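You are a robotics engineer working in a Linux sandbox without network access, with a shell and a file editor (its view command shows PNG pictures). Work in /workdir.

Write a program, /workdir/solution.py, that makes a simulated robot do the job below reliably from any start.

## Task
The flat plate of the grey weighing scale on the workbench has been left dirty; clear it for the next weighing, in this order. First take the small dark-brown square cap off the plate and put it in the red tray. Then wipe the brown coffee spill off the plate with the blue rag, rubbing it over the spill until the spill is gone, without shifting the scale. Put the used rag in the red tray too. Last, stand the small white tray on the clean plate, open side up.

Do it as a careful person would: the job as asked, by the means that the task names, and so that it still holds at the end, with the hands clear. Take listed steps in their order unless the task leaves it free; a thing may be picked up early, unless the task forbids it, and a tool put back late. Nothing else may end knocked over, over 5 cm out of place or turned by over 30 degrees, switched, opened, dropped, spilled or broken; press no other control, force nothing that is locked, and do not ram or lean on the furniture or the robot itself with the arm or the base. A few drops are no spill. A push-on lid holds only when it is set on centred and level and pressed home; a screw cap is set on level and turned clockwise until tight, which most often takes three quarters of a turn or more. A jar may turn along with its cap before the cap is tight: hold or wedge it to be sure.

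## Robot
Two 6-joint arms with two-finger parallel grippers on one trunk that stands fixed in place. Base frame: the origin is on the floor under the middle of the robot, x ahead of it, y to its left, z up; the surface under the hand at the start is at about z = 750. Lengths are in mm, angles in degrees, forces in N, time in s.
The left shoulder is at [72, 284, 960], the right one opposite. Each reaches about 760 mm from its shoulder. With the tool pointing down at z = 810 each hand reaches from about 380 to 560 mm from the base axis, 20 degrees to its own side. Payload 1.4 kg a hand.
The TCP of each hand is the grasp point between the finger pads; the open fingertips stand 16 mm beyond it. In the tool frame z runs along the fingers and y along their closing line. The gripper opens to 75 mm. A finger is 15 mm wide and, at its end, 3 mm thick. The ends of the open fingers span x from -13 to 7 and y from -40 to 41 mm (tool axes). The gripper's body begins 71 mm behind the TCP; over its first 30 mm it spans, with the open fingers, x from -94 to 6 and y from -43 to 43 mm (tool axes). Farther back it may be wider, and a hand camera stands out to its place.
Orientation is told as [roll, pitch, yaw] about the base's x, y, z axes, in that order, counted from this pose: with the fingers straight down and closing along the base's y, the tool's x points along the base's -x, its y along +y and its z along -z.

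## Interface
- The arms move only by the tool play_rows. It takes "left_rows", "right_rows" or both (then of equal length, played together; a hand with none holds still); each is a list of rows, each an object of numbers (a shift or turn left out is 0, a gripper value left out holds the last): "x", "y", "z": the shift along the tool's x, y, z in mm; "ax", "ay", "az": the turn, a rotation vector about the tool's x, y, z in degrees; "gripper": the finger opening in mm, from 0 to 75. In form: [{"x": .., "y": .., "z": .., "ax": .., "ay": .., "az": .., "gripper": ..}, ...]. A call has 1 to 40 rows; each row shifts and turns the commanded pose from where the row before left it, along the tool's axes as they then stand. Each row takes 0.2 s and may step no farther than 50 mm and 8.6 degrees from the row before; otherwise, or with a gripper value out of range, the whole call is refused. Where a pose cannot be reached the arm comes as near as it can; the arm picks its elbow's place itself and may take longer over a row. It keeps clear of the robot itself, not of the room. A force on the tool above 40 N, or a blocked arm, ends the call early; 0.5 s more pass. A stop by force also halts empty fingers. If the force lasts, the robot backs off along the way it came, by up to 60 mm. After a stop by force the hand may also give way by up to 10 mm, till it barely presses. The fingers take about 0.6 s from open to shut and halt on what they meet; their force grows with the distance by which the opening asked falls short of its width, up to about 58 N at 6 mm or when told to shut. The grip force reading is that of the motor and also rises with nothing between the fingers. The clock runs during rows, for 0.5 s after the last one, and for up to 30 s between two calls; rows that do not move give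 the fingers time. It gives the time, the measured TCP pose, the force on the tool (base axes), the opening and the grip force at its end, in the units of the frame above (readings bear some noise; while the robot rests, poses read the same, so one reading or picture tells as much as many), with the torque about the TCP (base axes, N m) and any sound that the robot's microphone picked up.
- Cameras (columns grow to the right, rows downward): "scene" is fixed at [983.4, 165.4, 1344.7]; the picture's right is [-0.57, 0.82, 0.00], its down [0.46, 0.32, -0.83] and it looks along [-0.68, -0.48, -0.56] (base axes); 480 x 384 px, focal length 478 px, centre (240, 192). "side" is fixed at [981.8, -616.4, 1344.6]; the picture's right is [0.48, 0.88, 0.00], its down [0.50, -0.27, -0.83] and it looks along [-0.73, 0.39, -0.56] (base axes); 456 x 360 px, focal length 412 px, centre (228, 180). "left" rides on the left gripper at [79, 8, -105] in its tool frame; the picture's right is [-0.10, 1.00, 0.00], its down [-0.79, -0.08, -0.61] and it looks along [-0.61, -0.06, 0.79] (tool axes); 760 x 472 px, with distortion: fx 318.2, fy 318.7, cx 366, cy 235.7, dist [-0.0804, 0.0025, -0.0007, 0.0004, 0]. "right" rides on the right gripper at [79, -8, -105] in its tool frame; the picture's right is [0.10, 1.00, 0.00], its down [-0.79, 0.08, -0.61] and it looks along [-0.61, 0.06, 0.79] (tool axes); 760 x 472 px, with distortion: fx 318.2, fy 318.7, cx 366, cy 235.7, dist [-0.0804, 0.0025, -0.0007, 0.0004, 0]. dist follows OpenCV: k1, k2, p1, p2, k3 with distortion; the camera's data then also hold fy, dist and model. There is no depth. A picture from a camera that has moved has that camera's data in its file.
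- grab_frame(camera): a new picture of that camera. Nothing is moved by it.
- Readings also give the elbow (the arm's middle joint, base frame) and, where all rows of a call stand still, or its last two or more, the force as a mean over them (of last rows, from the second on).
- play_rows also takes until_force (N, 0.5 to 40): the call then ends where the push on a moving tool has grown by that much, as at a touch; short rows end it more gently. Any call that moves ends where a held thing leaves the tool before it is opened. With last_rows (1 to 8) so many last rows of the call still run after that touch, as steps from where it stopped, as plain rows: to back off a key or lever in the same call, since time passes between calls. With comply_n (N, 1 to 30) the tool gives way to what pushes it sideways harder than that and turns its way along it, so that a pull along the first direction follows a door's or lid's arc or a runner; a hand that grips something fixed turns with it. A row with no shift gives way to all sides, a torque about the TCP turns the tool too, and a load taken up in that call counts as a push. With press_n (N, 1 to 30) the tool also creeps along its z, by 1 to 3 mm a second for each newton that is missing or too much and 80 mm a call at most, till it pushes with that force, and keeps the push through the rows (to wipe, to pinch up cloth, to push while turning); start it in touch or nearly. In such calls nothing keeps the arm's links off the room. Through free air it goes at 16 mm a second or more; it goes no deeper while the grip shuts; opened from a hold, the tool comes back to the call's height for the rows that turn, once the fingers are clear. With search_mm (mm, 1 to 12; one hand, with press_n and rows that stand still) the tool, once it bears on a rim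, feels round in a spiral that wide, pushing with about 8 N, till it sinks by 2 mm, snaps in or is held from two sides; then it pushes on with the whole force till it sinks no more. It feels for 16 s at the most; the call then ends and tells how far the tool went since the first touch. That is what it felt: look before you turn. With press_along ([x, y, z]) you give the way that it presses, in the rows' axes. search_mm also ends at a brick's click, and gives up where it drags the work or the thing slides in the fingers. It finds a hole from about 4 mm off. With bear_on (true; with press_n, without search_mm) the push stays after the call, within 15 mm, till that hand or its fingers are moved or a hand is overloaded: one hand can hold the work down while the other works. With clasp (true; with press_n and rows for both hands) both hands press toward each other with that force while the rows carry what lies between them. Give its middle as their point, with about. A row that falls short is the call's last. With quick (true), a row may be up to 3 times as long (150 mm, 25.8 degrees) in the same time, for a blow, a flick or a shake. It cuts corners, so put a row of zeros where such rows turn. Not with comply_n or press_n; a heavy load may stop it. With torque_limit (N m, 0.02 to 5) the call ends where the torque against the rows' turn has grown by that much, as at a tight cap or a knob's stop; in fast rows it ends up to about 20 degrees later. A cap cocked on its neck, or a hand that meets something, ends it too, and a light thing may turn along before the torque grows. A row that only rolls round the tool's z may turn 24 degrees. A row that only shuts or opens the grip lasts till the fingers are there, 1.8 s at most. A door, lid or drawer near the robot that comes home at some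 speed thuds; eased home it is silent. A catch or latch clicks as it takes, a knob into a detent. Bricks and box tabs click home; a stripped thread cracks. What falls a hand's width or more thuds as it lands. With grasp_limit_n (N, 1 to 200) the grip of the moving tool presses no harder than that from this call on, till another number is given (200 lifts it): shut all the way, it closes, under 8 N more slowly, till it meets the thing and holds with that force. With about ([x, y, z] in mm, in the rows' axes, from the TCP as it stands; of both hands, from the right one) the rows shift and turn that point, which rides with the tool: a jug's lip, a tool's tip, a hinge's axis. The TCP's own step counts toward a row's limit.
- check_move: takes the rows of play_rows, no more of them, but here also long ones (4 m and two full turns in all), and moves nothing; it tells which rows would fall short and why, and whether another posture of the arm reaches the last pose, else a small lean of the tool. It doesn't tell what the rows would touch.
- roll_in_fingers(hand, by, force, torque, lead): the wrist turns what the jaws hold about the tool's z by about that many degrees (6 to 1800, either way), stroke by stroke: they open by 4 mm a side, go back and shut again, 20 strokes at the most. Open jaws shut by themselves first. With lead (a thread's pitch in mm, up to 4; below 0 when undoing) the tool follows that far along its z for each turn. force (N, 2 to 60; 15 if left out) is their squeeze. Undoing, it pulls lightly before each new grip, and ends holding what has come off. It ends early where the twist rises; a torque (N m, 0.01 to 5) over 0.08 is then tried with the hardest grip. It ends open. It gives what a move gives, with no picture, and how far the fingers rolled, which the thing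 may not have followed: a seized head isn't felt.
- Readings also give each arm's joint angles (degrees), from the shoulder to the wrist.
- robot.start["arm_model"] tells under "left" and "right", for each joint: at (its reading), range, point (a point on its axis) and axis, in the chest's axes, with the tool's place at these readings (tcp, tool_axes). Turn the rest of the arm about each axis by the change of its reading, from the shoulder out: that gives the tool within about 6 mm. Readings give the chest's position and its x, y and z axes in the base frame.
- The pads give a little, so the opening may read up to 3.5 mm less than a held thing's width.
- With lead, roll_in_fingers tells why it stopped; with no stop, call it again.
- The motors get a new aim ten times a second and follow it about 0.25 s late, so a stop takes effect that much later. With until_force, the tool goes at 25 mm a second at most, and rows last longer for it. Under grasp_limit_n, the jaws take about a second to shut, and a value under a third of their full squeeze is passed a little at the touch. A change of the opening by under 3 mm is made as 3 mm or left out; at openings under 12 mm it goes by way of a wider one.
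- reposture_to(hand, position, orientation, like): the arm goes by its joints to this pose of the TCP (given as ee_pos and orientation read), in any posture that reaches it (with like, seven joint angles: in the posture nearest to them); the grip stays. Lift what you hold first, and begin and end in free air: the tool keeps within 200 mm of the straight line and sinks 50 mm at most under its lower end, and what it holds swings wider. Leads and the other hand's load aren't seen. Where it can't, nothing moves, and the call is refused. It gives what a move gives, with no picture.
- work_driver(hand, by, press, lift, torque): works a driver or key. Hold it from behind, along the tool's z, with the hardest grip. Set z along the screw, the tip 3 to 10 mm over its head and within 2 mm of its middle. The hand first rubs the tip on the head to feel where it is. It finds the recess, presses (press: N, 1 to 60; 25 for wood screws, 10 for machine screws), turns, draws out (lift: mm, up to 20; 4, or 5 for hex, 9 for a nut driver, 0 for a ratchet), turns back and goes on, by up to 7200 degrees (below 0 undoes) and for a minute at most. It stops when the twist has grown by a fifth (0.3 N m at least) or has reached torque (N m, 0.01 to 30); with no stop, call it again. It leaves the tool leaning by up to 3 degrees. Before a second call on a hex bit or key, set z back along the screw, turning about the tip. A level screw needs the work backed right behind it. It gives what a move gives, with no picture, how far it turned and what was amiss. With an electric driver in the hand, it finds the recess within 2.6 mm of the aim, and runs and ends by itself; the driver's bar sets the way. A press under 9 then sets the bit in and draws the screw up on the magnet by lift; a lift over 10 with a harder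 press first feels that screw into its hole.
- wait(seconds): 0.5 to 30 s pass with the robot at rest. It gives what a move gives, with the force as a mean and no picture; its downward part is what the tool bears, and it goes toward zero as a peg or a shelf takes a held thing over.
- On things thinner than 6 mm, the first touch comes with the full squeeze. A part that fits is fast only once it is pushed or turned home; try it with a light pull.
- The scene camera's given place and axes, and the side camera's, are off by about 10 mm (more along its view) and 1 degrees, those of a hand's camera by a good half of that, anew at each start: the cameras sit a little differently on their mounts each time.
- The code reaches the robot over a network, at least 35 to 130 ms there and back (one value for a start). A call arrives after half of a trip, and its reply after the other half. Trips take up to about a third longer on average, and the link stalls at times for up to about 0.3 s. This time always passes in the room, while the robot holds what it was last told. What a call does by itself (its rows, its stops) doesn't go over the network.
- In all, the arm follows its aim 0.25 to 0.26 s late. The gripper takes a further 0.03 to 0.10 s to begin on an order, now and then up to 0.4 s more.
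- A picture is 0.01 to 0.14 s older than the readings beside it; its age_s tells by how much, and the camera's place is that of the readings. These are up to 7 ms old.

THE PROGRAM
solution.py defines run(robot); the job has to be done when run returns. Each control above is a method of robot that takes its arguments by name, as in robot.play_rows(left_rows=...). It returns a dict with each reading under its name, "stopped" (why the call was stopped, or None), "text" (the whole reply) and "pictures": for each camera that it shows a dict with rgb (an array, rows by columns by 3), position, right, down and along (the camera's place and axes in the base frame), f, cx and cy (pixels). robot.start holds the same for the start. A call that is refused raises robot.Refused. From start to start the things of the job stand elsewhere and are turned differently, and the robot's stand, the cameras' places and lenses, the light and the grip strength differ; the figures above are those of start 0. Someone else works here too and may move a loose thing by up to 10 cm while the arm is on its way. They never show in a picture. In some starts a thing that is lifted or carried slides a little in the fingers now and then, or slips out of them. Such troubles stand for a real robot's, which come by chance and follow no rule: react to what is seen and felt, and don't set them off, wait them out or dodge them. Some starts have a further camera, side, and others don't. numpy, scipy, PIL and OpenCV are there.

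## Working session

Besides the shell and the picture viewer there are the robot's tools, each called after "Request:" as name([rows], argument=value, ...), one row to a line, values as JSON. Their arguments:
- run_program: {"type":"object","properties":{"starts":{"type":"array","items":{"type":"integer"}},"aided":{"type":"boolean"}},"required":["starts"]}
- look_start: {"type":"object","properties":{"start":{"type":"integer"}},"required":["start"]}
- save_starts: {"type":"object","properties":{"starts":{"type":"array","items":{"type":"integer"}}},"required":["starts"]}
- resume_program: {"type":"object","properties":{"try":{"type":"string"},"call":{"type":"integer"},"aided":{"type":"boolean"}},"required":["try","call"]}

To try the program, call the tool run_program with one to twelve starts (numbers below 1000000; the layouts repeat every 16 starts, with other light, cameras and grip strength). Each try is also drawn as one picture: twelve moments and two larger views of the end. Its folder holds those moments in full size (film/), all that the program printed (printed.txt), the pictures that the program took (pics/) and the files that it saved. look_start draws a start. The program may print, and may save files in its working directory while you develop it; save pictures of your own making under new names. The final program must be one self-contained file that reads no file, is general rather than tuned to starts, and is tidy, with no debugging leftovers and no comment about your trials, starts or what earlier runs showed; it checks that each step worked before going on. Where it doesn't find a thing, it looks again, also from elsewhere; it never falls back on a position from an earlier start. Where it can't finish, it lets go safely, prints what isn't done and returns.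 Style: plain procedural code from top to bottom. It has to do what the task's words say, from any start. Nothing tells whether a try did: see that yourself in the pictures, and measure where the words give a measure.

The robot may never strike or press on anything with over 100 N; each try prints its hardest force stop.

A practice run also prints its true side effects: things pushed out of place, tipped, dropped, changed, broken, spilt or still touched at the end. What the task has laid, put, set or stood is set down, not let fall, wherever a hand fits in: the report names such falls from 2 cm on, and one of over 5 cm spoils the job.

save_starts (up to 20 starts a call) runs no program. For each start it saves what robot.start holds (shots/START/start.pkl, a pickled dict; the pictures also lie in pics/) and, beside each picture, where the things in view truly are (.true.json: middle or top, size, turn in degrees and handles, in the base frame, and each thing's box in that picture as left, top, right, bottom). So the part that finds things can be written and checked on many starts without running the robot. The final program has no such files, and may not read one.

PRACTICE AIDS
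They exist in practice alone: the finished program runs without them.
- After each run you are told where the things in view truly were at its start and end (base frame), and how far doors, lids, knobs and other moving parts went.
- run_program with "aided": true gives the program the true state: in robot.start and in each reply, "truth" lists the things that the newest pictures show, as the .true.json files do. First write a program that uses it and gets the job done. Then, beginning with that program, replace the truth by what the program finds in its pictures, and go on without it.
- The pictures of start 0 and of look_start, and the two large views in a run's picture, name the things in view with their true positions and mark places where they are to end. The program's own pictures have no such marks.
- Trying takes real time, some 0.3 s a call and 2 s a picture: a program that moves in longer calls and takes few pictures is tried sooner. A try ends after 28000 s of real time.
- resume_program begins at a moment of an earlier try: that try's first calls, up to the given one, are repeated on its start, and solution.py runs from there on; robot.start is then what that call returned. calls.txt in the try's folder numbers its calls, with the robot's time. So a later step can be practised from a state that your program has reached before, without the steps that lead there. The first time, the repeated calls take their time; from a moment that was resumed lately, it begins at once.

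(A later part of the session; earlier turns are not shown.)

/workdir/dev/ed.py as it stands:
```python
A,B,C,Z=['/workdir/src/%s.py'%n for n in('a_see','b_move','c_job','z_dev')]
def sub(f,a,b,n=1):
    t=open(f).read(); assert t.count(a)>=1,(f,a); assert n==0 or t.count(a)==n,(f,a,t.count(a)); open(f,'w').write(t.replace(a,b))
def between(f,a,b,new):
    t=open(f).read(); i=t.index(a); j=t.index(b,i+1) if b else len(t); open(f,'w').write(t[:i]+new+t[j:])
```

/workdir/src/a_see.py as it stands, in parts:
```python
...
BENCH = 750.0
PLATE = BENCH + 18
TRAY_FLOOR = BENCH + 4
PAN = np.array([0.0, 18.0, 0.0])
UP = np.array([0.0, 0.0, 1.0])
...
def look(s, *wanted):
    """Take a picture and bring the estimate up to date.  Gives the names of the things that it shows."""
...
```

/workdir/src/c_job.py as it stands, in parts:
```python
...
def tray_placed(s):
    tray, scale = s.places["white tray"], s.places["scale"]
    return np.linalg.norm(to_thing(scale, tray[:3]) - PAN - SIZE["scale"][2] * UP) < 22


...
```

```bash
cd /workdir && cat src/c_job.py
```

```text
# ---------------------------------------------------------------- finding

def first_guesses(robot):
    """Rough places of the things, from the pictures of the start.  The spill gives away a half hidden scale."""
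    views = [make_view(picture) for picture in robot.start["pictures"].values()]
    guesses, middle, span = {}, (300, 0), 650
    for name, least in (("red tray", 0.1), ("scale", 0.36), ("spill", 0.45), ("white tray", 0.6), ("rag", 0.2)):
        yaws, foot = np.arange(0, SYMMETRY[name], 6), PLATE if name == "spill" else BENCH
        score, pose = max((search(view, name, middle, span, foot, yaws, 3 + span // 300) for view in views),
                          key=lambda result: result[0])
        note("guess", name, score, pose)  #DEV
        if score > least:
            guesses.setdefault("scale" if name == "spill" else name, pose)
            middle, span = guesses.get("scale", pose), 340
    return guesses


def ring(middle, radius, first=0):
    return [np.r_[middle[:2], BENCH] + radius * heading(first + angle) for angle in (0, 60, -60, 120, -120, 180)]


def take_over(s, hand):
    """Move the other hand aside and go on with this one."""
    other, side = ("left", 1) if hand == "right" else ("right", -1)
    start_estimate(s, other)
    position, axes = hand_pose(s)
    aside = np.array(s.robot.start[other + "_ee_pos"], float)
    aside[1] = side * max(side * aside[1], 180)
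    s.middle = aside
    if np.linalg.norm(aside - position) > 20:
        follow(s, plan(s, [(0, [(aside, grip_axes(0, 0))])])[0])
    start_estimate(s, hand)
    s.brightest, s.seated = take_view(s).picture["rgb"], False


def survey(s):
    """Start afresh: choose the arm, lock its camera on to the red tray, and find the scale."""
    s.hand, s.guesses = None, s.guesses | s.places
    spots = [s.guesses[name][:3] for name in ("red tray", "scale") if name in s.guesses]
    spots += ring(spots[0], 150) if spots else []
    spots += [np.array([x, y, BENCH]) for y in (-200, 200, -450, 450) for x in (300, 520)]
    for spot in spots:
        for _ in range(3):
            hand = "left" if s.guesses.get("scale", spot)[1] > 0 else "right"
            if hand != s.hand:
                take_over(s, hand)
            s.middle = s.guesses.get("scale", spot)[:3]
            if not view_from(s, disc(spot, 125), 930):
                break
            view = take_view(s)
            s.brightest = np.maximum(s.brightest, view.picture["rgb"])
            s.seated = s.seated or seat_camera(s, view, s.brightest)
            share, spot = lock_on(s, spot)
            if "red tray" in s.places and s.seated:
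                s.middle = find_scale(s)[:3]
                return
            if share < 0.3:
                break
    raise Setback("the red tray is not to be found")


def find(s, name):
    """See a thing, going to its last known place and then round about if need be."""
    pose, last = locate(s, name), s.places.get(name, s.guesses.get(name))
    middle, radius = s.places.get("scale", s.places["red tray"]), np.hypot(*SIZE[name][:2]) / 2 + 25
    spots = [] if last is None else [last[:3]] + ring(last, 100)
    spots += [middle[:3]] * (name == "cap") + ring(middle, 220, bearing(middle[:2] - s.places["red tray"][:2]))
    for count, spot in enumerate(spots):
        if pose is None and view_from(s, disc(spot, radius)):
            if count > 0 and name in ("cap", "rag", "white tray"):
                s.places.pop(name, None)
            pose = locate(s, name)
    if pose is None:
        raise Setback(f"the {name} is not to be found")
    return pose


def find_scale(s):
    """One corner does not tell which way the scale stands, so look again from where more of it is seen."""
    scale = find(s, "scale")
    for lowest in (890, 910, 930):
        fitting, seen = s.shares["scale"]
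        if fitting > max(0.33, 0.78 * seen):
            break
        view_from(s, marks_of("scale", scale), lowest)
        scale = find(s, "scale")
    return scale


def follow_thing(name, poses, before, after):
    """Hand poses moved along with a thing, and how far the thing's corners have gone."""
    spin = turn([0, 0, wrap(after[5] - before[5], SYMMETRY[name])])
    spin = turn([after[3], after[4], 0]) @ spin @ turn([before[3], before[4], 0]).T
    distance = np.linalg.norm(after[:3] - before[:3]) + np.radians(np.linalg.norm(turn_vector(spin))) * SIZE[name][0] / 2
    return [(after[:3] + spin @ (p - before[:3]), spin @ a) for p, a in poses], distance


def approach(s, name, options):
    """Go to the first pose of the best option at a thing, and aim the rest anew from there."""
    pose = find(s, name)
    for _ in range(4):
        way, poses = plan(s, options(s, pose))
        follow(s, way)
        seen = find(s, name)
        poses, distance = follow_thing(name, poses, pose, seen)
        note("  approach", name, distance)  #DEV
        if distance < 25:
            if np.linalg.norm(hand_pose(s)[0] - poses[0][0]) > 30:
                follow(s, plan(s, [(0, poses)])[0])
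            return poses
        pose = seen
    raise Setback(f"the {name} does not stay put")


def close_in(s, name, poses):
    """Go down from the first pose to the second, looking on the way whether the thing is still there."""
    for share in (0.0, 0.55, 1.0):
        pose = s.places[name]
        settle(s, (poses[0][0] + share * (poses[1][0] - poses[0][0]), poses[1][1]), 3)
        seen = locate(s, name) if share else pose
        if seen is None and visible_share(rag_view(s), marks_of(name, pose)) > 0.25:
            raise Setback(f"the {name} has gone")
        poses, distance = follow_thing(name, poses, pose, pose if seen is None else seen)
        note("  close in", name, distance)  #DEV
        if distance > (30 if name == "rag" else 15):
            raise Setback(f"the {name} has moved")
    settle(s, poses[1])
    return poses


# ---------------------------------------------------------------- holding

def take_hold(s, name):
    """Note where a thing sits in the hand."""
    (position, axes), pose = hand_pose(s), s.places[name]
    if s.held is None:
        s.taken_at = position, axes
    s.held, s.in_hand = name, ((pose[:3] - position) @ axes, axes.T @ thing_axes(pose))
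    rim = outline(*SIZE[name][:2], 12 if name == "white tray" else 0, 15)[0]
    s.load = None if name == "rag" else (to_base(pose, np.r_[rim, rim + SIZE[name][2] * UP]) - position) @ axes
    del s.places[name]


def held_pose(s):
    """The pose of the thing in the hand."""
    position, axes = hand_pose(s)
    axes, position = axes @ s.in_hand[1], position + axes @ s.in_hand[0]
    yaw = bearing(axes[:, 0])
    return np.r_[position, turn_vector(axes @ turn([0, 0, -yaw]))[:2], yaw]


def hand_for(s, point, yaw):
    """The hand pose that has the thing in the hand level at a point."""
    axes = turn([0, 0, yaw]) @ s.in_hand[1].T
    return point - axes @ s.in_hand[0], axes


def let_go(s, gap):
    """Open the fingers and draw them back."""
    name, pose = s.held, held_pose(s)
    pose[2:5] = ground(s, pose[None, :3])[0], 0, 0
    s.held, s.load, s.guesses[name] = None, None, pose
    if name in SLOT:
        s.places[name] = pose
        set_thing(s, name, pose, stands_level(s, pose))
    grip(s, gap)
    start = hand_pose(s)
    for distance in (25, 65):
        settle(s, backed(start, distance), 6)
    grip(s, 75)


def still_held(s):
    least, most = (18, 45) if s.held == "cap" else (0.3, 15)
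    return least < s.reading[s.hand + "_finger_gap"] < most and s.reading[s.hand + "_grip_force"] > 2


def put_back(s):
    """Set the held thing down where it was taken from; if there is no way, then where the hand is."""
    position, axes = hand_pose(s)
    try:
        follow(s, plan(s, [(0, [(np.r_[s.taken_at[0][:2], position[2]], s.taken_at[1])])])[0])
        pose = s.taken_at
    except OutOfReach:
        pose = np.r_[position[:2], ground(s, position[None], 30)[0] + 25], axes
    settle(s, shifted(pose, 8 * UP), 5)
    touch_down(s, 3)


def recover(s):
    """After a setback: set down what is still held, and lift the hand clear."""
    for attempt in range(3):
        try:
            if s.held:
                if still_held(s) and attempt < 2:
                    put_back(s)
                let_go(s, min(s.reading[s.hand + "_finger_gap"] + 20, 75))
            if hand_pose(s)[0][2] < BENCH + 80:
                settle(s, backed(hand_pose(s), 55), 8)
            grip(s, 75)
            return
        except (Setback, s.robot.Refused) as setback:
            print("While drawing back:", setback)


# ---------------------------------------------------------------- the cap

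def cap_grasps(s, cap):
    options = []
    for yaw in cap[5] + np.arange(0, 360, 90):
        for lean in (0, 12, 22, -12, -24):
            pose = tips_at(cap[:3] + 15 * UP, grip_axes(yaw, lean), 7)
            lifted = shifted(pose, (BENCH + 52 - cap[2]) * UP)
            cost = abs(lean) / 15 + abs(polar(s, pose)[3]) / 90 + max(0, 2 - clearance(s, pose, 56))
            options.append((cost, [backed(pose, 65), pose, lifted]))
    return options


def cap_places(s, tray):
    """By a long wall of the red tray, which leaves the middle free for the rag."""
    options = []
    for x, y in ((0, 22), (0, -22), (25, 22), (25, -22), (-25, 22), (-25, -22), (0, 0), (35, 0), (-35, 0)):
        for yaw in tray[5] + np.arange(0, 360, 45):
            pose = hand_for(s, to_base(tray, [x, y, 11]), yaw)
            cost = (abs(x) / 40 + (y == 0) + abs(wrap(yaw - tray[5], 90)) / 45 + abs(polar(s, pose)[3]) / 120
                    + max(0, 2 - clearance(s, pose, 56)))
            options.append((cost, [shifted(pose, 41 * UP), pose, backed(pose, 60)]))
    return options


def clear_cap(s):
    """Put the cap in the red tray."""
    for name in ("red tray", "cap"):
        find(s, name)
    if not inside("red tray", s.places["red tray"], s.places["cap"][:3], 10):
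        poses = approach(s, "cap", cap_grasps)
        grip(s, 56)
        poses = close_in(s, "cap", poses)
        take_hold(s, "cap")
        grip(s, 0, 20)
        settle(s, poses[2], 4)
        if not still_held(s):
            raise Setback("the cap is not in the fingers")
        poses = approach(s, "red tray", cap_places)
        for pose in poses[:2]:
            settle(s, pose, 3)
        touch_down(s, 2)
        let_go(s, s.reading[s.hand + "_finger_gap"] + 16)
    if not inside("red tray", s.places["red tray"], find(s, "cap")[:3], 10):
        raise Setback("the cap is not in the red tray")
    s.cap_in_tray = to_thing(s.places["red tray"], s.places["cap"][:3])


# ---------------------------------------------------------------- the spill and the rag

def find_stain(s, middle, radius, least):
    """Middle and radius of the largest stain within a circle on the plate, in the scale's frame; None if clean."""
    points = grid(PAN, 70, 1, SIZE["scale"][2])
    within, brown = np.linalg.norm(points[..., :2] - middle[:2], axis=2) < radius, np.full(points.shape[:2], np.nan)
    for _ in range(3):
        unseen = points[within & np.isnan(brown)]
        if len(unseen) < 0.15 * within.sum():
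            break
        look(s)
        hide_held_rag(s)
        view_from(s, to_base(s.places["scale"], unseen[::1 + len(unseen) // 80]), 900)
        if "scale" not in look(s, "scale", "white tray"):
            find(s, "scale")
        hide_held_rag(s)
        brown = np.fmin(brown, see_brown(s, points))
        note("  plate: unseen", np.isnan(brown[within]).mean(), "max", np.nanmax(np.r_[0, brown[within]]))  #DEV
    stain = points[largest_patch(within & (brown > least))]
    if len(stain) < 40:
        return None
    centre, extent = cv2.minEnclosingCircle(stain[:, :2].astype(np.float32))
    note("  stain", len(stain), centre, extent)  #DEV
    return np.r_[centre, SIZE["scale"][2]], extent


def rag_grasps(s, rag):
    options = []
    for yaw in rag[5] + np.arange(0, 360, 90):
        for ahead in (0, 12, 24, -12, -24, 40, -40):
            for lean in (0, 10, -10):
                pose = tips_at(rag[:3] + ahead * heading(yaw) + 16 * UP, grip_axes(yaw, lean), 0)
                cost = (abs(ahead) / 15 + abs(lean) / 8 + abs(polar(s, pose)[3]) / 60
                        + max(0, 12 - clearance(s, pose, 60)))
                options.append((cost, [backed(pose, 60), pose, (np.r_[pose[0][:2], RAG_HEIGHT], pose[1])]))
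    return options


def pick_rag(s):
    poses = approach(s, "rag", rag_grasps)
    grip(s, 60)
    poses = close_in(s, "rag", poses)
    touch_down(s, 5)
    take_hold(s, "rag")
    move(s, rest=6, gap=0, grasp_limit_n=200, **pressing(s, 5))
    settle(s, poses[2], 8)
    if not still_held(s):
        raise Setback("the rag is not in the fingers")


def beside_beam(points, room):
    """Points of the plate, kept so far in front of the robot's beam."""
    return np.c_[np.maximum(points[:, 0], BEAM[1, 0] + room), points[:, 1:]]


def wipe_poses(s, scale):
    """Over the spill, on its middle and round its edge."""
    middle, options = to_base(scale, s.spill[0]), []
    rim = np.array([middle + (s.spill[1] + 4) * heading(angle) for angle in (0, 90, -90, 135, -135, 180)])
    for room in (8, 16, 24, 32):
        points = beside_beam(np.r_[[middle], rim], room)
        for twist in range(-90, 91, 30):
            for lean in (0, 12, 22, 32, -12):
                axes = grip_axes(bearing(middle - shoulder(s)) + twist, lean)
                poses = [tips_at(point + 12 * UP, axes, 0) for point in points]
                over = backed(poses[0], (RAG_HEIGHT - poses[0][0][2]) / -axes[2, 2])
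                cost = (abs(twist) / 90 + abs(lean) / 10 + (points[-1, 0] - rim[-1, 0]) / 5
                        + 9 * (min(clearance(s, pose, 0) for pose in poses) < 0))
                options.append((cost, [over, *poses]))
        if rim[-1, 0] > BEAM[1, 0] + 32:
            break
    return options


def wipe(s):
    """Rub the rag over the spill, in strokes one way and then across."""
    over, pose, *rim = approach(s, "scale", wipe_poses)
    settle(s, pose, 4)
    touch_down(s, 4)
    position, axes = hand_pose(s)
    middle, radius, strokes = to_base(s.places["scale"], s.spill[0]), max(s.spill[1], 15) + 6, []
    for along in (heading(90), heading(0)):
        for k, offset in enumerate(np.linspace(-0.9, 0.9, 2 + int(radius / 7))):
            for end in (-1, 1) if k % 2 else (1, -1):
                strokes.append(middle + radius * (offset * np.cross(along, UP) + end * np.sqrt(1.1 - offset ** 2) * along))
    path = [tips_at(point, axes, 0)[0] for point in strokes]
    path = [(np.array([max(x, rim[-1][0][0]), y, position[2]]), axes) for x, y, _ in path]
    move(s, path, step=14, **pressing(s, 4))
    settle(s, backed(hand_pose(s), 30), 10)
    settle(s, over, 10)
    if not still_held(s):
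        raise Setback("the rag has slipped out")


def rag_places(s, tray):
    """The rag hangs as a strip along the hand's x axis; that goes along the tray, beside the cap."""
    options, aside = [], -10 * np.sign(s.cap_in_tray[1])
    for yaw in tray[5] + np.arange(0, 360, 90):
        for lean in (0, 12, 22, -12):
            point = to_base(tray, [0, aside, 22]) + s.in_hand[0][0] * heading(yaw)
            pose = tips_at(point, grip_axes(yaw, lean), 0)
            over = backed(pose, (RAG_HEIGHT - pose[0][2]) / -pose[1][2, 2])
            cost = abs(wrap(yaw - tray[5], 180)) / 10 + abs(lean) / 10 + max(0, 6 - clearance(s, pose, 22))
            options.append((cost, [over, pose]))
    return options


def stow_rag(s):
    over, pose = approach(s, "red tray", rag_places)
    settle(s, over, 4)
    for share in (0.5, 1):
        settle(s, (over[0] + share * (pose[0] - over[0]), pose[1]), 3)
    let_go(s, 20)


def rag_stowed(s):
    """Whether the rag lies within the red tray."""
    view_from(s, disc(s.places["red tray"], 100))
    tray = find(s, "red tray")
    blue = blue_patch(s, tray, 200, BENCH + SIZE["red tray"][2])
    outside = np.sum(~inside("red tray", tray, blue, -3))
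    note("  rag in tray", len(blue), outside)  #DEV
    return len(blue) > 300 and outside < 0.1 * len(blue)


def wipe_spill(s):
    """Wipe until no trace of the spill is seen, and then once more."""
    for _ in range(4):
        wipe(s)
        if find_stain(s, s.spill[0], s.spill[1] + 3, 0.03) is None:
            break
    wipe(s)
    s.wiped = True


def clean_plate(s):
    """Wipe the spill off, then put the rag in the red tray."""
    stain = find_stain(s, PAN, 70, 0.07)
    if stain:
        s.spill, s.wiped = s.spill if s.spill and not s.wiped else stain, False
    if s.spill is None:
        raise Setback("the spill is not to be found")
    if s.wiped and rag_stowed(s):
        return
    pick_rag(s)
    if not s.wiped:
        wipe_spill(s)
    stow_rag(s)
    if not rag_stowed(s):
        raise Setback("the rag is not in the red tray")
    if find_stain(s, PAN, 70, 0.07):
        raise Setback("the plate is still stained")


# ---------------------------------------------------------------- the white tray

def way_out(s, tray):
    """The shift that brings the white tray out from under the robot's beam, if need be, and clear of the scale."""
    rim, scale = to_base(tray, outline(141, 96, 20, 15)[0]), s.places["scale"]
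    shifts = [length * heading(angle) for length in (0, 20, 40, 60, 80) for angle in range(0, 360, 20)]
    free = [shift for shift in shifts if not in_beam(rim + shift + 60 * UP)
            and (tray[2] > BENCH + 9 or not shift.any() or not inside("scale", scale, rim + shift).any())]
    return min(free, key=lambda shift: 1.5 * np.linalg.norm(shift) + np.linalg.norm(tray[:3] + shift - scale[:3]),
               default=np.zeros(3))


def lift_poses(pose, tray, shift):
    """The hand draws the white tray aside, and then lifts it higher than the plate."""
    return [shifted(pose, shift + 4 * UP), shifted(pose, shift + (PLATE + 28 - tray[2]) * UP)]


def tray_grasps(s, tray):
    """The tray is wider than the gripper opens, so it is taken by a wall."""
    walls = [((x, side * 38.5, 0), 0) for x in (-36, -18, 0, 18, 36) for side in (-1, 1)]
    walls += [((side * 61, y, 0), 90) for y in (-14, 0, 14) for side in (-1, 1)]
    options, shift = [], way_out(s, tray)
    for point, along in walls:
        for yaw in (along, along + 180):
            for lean in (0, 12, 22, -12, -22, -32):
                corner = 10 * np.sin(np.radians(abs(lean)))
                pose = tips_at(to_base(tray, point + (6.5 + corner) * UP), thing_axes(tray) @ grip_axes(yaw, lean), 0)
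                cost = (np.linalg.norm(point) / 15 + abs(lean) / 15 + abs(polar(s, pose)[3]) / 120
                        + max(0, 2 - clearance(s, pose, 30)))
                options.append((cost, [backed(pose, 65), pose, lift_poses(pose, tray, shift)[-1]]))
    return options


def tray_places(s, scale):
    """On the middle of the pan and square with it, unless the robot's beam is in the way."""
    options = []
    for away in (0, 7, 14):
        for yaw in scale[5] + np.arange(0, 360, 15):
            pose = hand_for(s, to_base(scale, PAN + (SIZE["scale"][2] + 7) * UP) + [away, 0, 0], yaw)
            over = shifted(pose, 20 * UP)
            cost = (away / 7 + abs(wrap(yaw - scale[5], 90)) / 30 + abs(polar(s, pose)[3]) / 120
                    + 20 * (not load_clear(s, shifted(over, [-5, 0, 0]))) + 20 * (clearance(s, pose, 30) < 0))
            options.append((cost, [over, pose, backed(pose, 60)]))
    return options


def check_tray_in_hand(s):
    """See how the white tray sits in the fingers now."""
    look(s)
    view, pose = s.view, held_pose(s)
    spread = np.array([8, 8, 8, 6, 6, 8])
    guess = pose.copy()
    for reach in (12, 9, 6, 4):
        edges = match_edges(view, "white tray", guess, reach)
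        guess = least_squares(lambda p: np.r_[np.arcsinh(edge_misfit(edges, view.eye, p)), (p - pose) / spread], guess).x
    fitting = np.sum(np.abs(edge_misfit(edges, view.eye, guess)) < 1)
    note("  in hand", fitting, edges.seen.sum(), pose, guess)  #DEV
    dev_thing(s, "white tray", guess)  #DEV
    if fitting < max(0.55 * edges.seen.sum(), 12):
        raise Setback("the white tray is not in the fingers as it should be")
    s.places["white tray"] = guess
    take_hold(s, "white tray")


def tray_placed(s):
    tray, scale = s.places["white tray"], s.places["scale"]
    return np.linalg.norm(to_thing(scale, tray[:3]) - PAN - SIZE["scale"][2] * UP) < 22


def place_tray(s):
    """Stand the white tray on the plate."""
    find(s, "white tray")
    if not tray_placed(s):
        poses = approach(s, "white tray", tray_grasps)
        grip(s, 30)
        pose, tray = close_in(s, "white tray", poses)[1], s.places["white tray"]
        take_hold(s, "white tray")
        grip(s, 0, 40)
        for pose in lift_poses(pose, tray, way_out(s, tray)):
            settle(s, pose, 8)
        check_tray_in_hand(s)
        follow(s, plan(s, tray_places(s, s.places["scale"]))[0])
        check_tray_in_hand(s)
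        way, poses = plan(s, tray_places(s, s.places["scale"]))
        follow(s, way)
        settle(s, poses[1], 3)
        touch_down(s, 2)
        let_go(s, 26)
    view_from(s, disc(s.places["scale"], 120))
    if look(s, "scale", "white tray") < {"scale", "white tray"} or not tray_placed(s):
        raise Setback("the white tray is not on the plate")


# ---------------------------------------------------------------- the job

def run(robot):
    s = SimpleNamespace(robot=robot, reading=robot.start, places={}, held=None, spill=None, wiped=False, bumps=[])
    dev_start(s)  #DEV
    s.guesses = first_guesses(robot)
    steps = [(survey, "find the scale"), (clear_cap, "put the cap in the red tray"),
             (clean_plate, "wipe the plate and put the rag in the red tray"),
             (place_tray, "stand the white tray on the plate")]
    for index, (step, task) in enumerate(steps):
        for attempt in range(TRIES):
            try:
                note("=====", task)  #DEV
                if index > 0 and (attempt == 3 or "scale" not in s.places):
                    survey(s)
                step(s)
                break
            except (Setback, robot.Refused, np.linalg.LinAlgError) as setback:
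                print(f"Setback while trying to {task}: {setback}")
                note("!!!!!", setback)  #DEV
                recover(s)
        else:
            print("Not done:", "; ".join(task for _, task in steps[index:]))
            return
    print("Done: cap and rag are in the red tray, and the white tray stands on the clean plate.")
```

```bash
cd /workdir && cat src/z_dev.py; cat dev/build.py
```

```text
# DEV helpers
import time as _time
np.set_printoptions(precision=1, suppress=True, linewidth=220)
_LOG = open("log.txt", "w")
_N = {'scale': 'kitchen scale', 'red tray': 'reject tray', 'white tray': 'weighing tray', 'cap': 'square bottle cap', 'rag': 'cleaning rag'}
_D = SimpleNamespace(truth={}, calls=0, pics=0)
TRIES = 5


def note(*a):
    print(*a, file=_LOG, flush=True)


def dev_start(s):
    real = s.robot

    def wrapped(name):
        def call(**kw):
            _D.calls += 1
            if _D.calls > 1200:
                raise RuntimeError("dev call limit")
            r = getattr(real, name)(**kw)
            if name == "grab_frame":
                _D.truth.update({t['name']: t for t in r.get('truth', [])})
            return r
        return call
    _D.truth.update({t['name']: t for t in real.start.get('truth', [])})
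    s.robot = SimpleNamespace(start=real.start, Refused=real.Refused, **{n: wrapped(n) for n in ("play_rows", "grab_frame", "check_move", "wait")})


def dev_move(s, poses, options):
    r, h = s.reading, s.hand
    p, R = hand_pose(s)
    note(f"  [{_D.calls}] {r['time_s']:.1f} move", p, polar(s, (p, R))[3:], 'off', poses[-1][0] - p if poses else '', 'F', r[h + '_contact_force'], 'gap', r[h + '_finger_gap'], r[h + '_grip_force'],
         'press' if 'press_n' in options else '', r['stopped'] or '', [l for l in r['text'].split('\n') if not l.startswith(('left', 'right_', 'right j', 'chest', 'time_s', 'stopped'))] or '')


def dev_thing(s, name, pose):
    t = _D.truth.get(_N[name])
    o = ''
    if t and pose is not None and 'scale' in s.places and _N['scale'] in _D.truth:
        sc = _D.truth[_N['scale']]
        true = np.r_[t['centre'][:2], t.get('foot_top_z', [750])[0]]
        rel = to_thing(s.places['scale'], pose[:3]) - to_thing(np.r_[sc['centre'][:2], 750, 0, 0, sc['yaw']], true)
        o = f"err {pose[:3] - true} yaw {wrap(pose[5] - t.get('yaw', 0), SYMMETRY[name]):.1f} rel {rel} tilt {t.get('tilt')} {t.get('corners', '')}"
    note("      ", name, pose, o)


def dev_look(s, found):
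    note(f"  [{_D.calls}] look", list(found), 'dq', s.state[:7], 'tcp err', hand_pose(s)[0] - read_pose(s)[0], 'mount', s.state[7:13])
    for name in found:
        dev_thing(s, name, s.places[name])
    im = s.view.picture['rgb'][..., ::-1].copy()
    for name, pose in s.places.items():
        pts = marks_of(name, pose)
        for u in project(s.view, pts[np.isfinite(sample(s.view, pts[None])[0, :, 0])]):
            cv2.circle(im, tuple(np.rint(u).astype(int).tolist()), 1, (0, 255, 0) if name in found else (0, 255, 255), -1)
    cv2.imwrite(f"v{_D.calls:03d}.jpg", im)


def dev_spill(s, brown, seen):
    im = np.dstack([np.clip(128 + brown / .05 * 127, 0, 255)] * 3).astype(np.uint8)
    im[~seen] = (120, 0, 0)
    note("   brown max %.3f" % brown.max())
    cv2.imwrite(f"s{_D.calls:03d}.png", im)


def dev_keep(s, wanted):
    import pickle
    d = {k: v for k, v in vars(s).items() if k not in ('robot', 'view', 'brightest')}
    d['reading'] = {k: v for k, v in s.reading.items() if k not in ('pictures', 'truth')}
    pickle.dump((d, wanted, {k: v for k, v in s.view.picture.items() if k != 'rgb'}, _D.truth), open(f"k{_D.calls:03d}.pkl", "wb"))
    cv2.imwrite(f"k{_D.calls:03d}.png", s.view.picture['rgb'][..., ::-1])
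import sys,re
src=''.join(open(f'/workdir/src/{n}.py').read() for n in ('a_see','b_move','c_job'))
if 'final' in sys.argv: src=''.join(l for l in src.splitlines(True) if '#DEV' not in l)
else: src+=open('/workdir/src/z_dev.py').read()
compile(src,'solution.py','exec');open('/workdir/solution.py','w').write(src);print(len(src.splitlines()),'lines')
```

```bash
cd /workdir && python3 - <<'E'
import sys; sys.path.insert(0,'dev')
from ed import *
sub(C,'''    if look(s, "scale", "white tray") < {"scale", "white tray"} or not tray_placed(s):''','''    if not (look(s, "scale", "white tray") >= {"scale", "white tray"} and tray_placed(s)):''')
sub(A,'TRAY_FLOOR = BENCH + 4\n','')
E
python3 dev/build.py
```

```text
1451 lines
```

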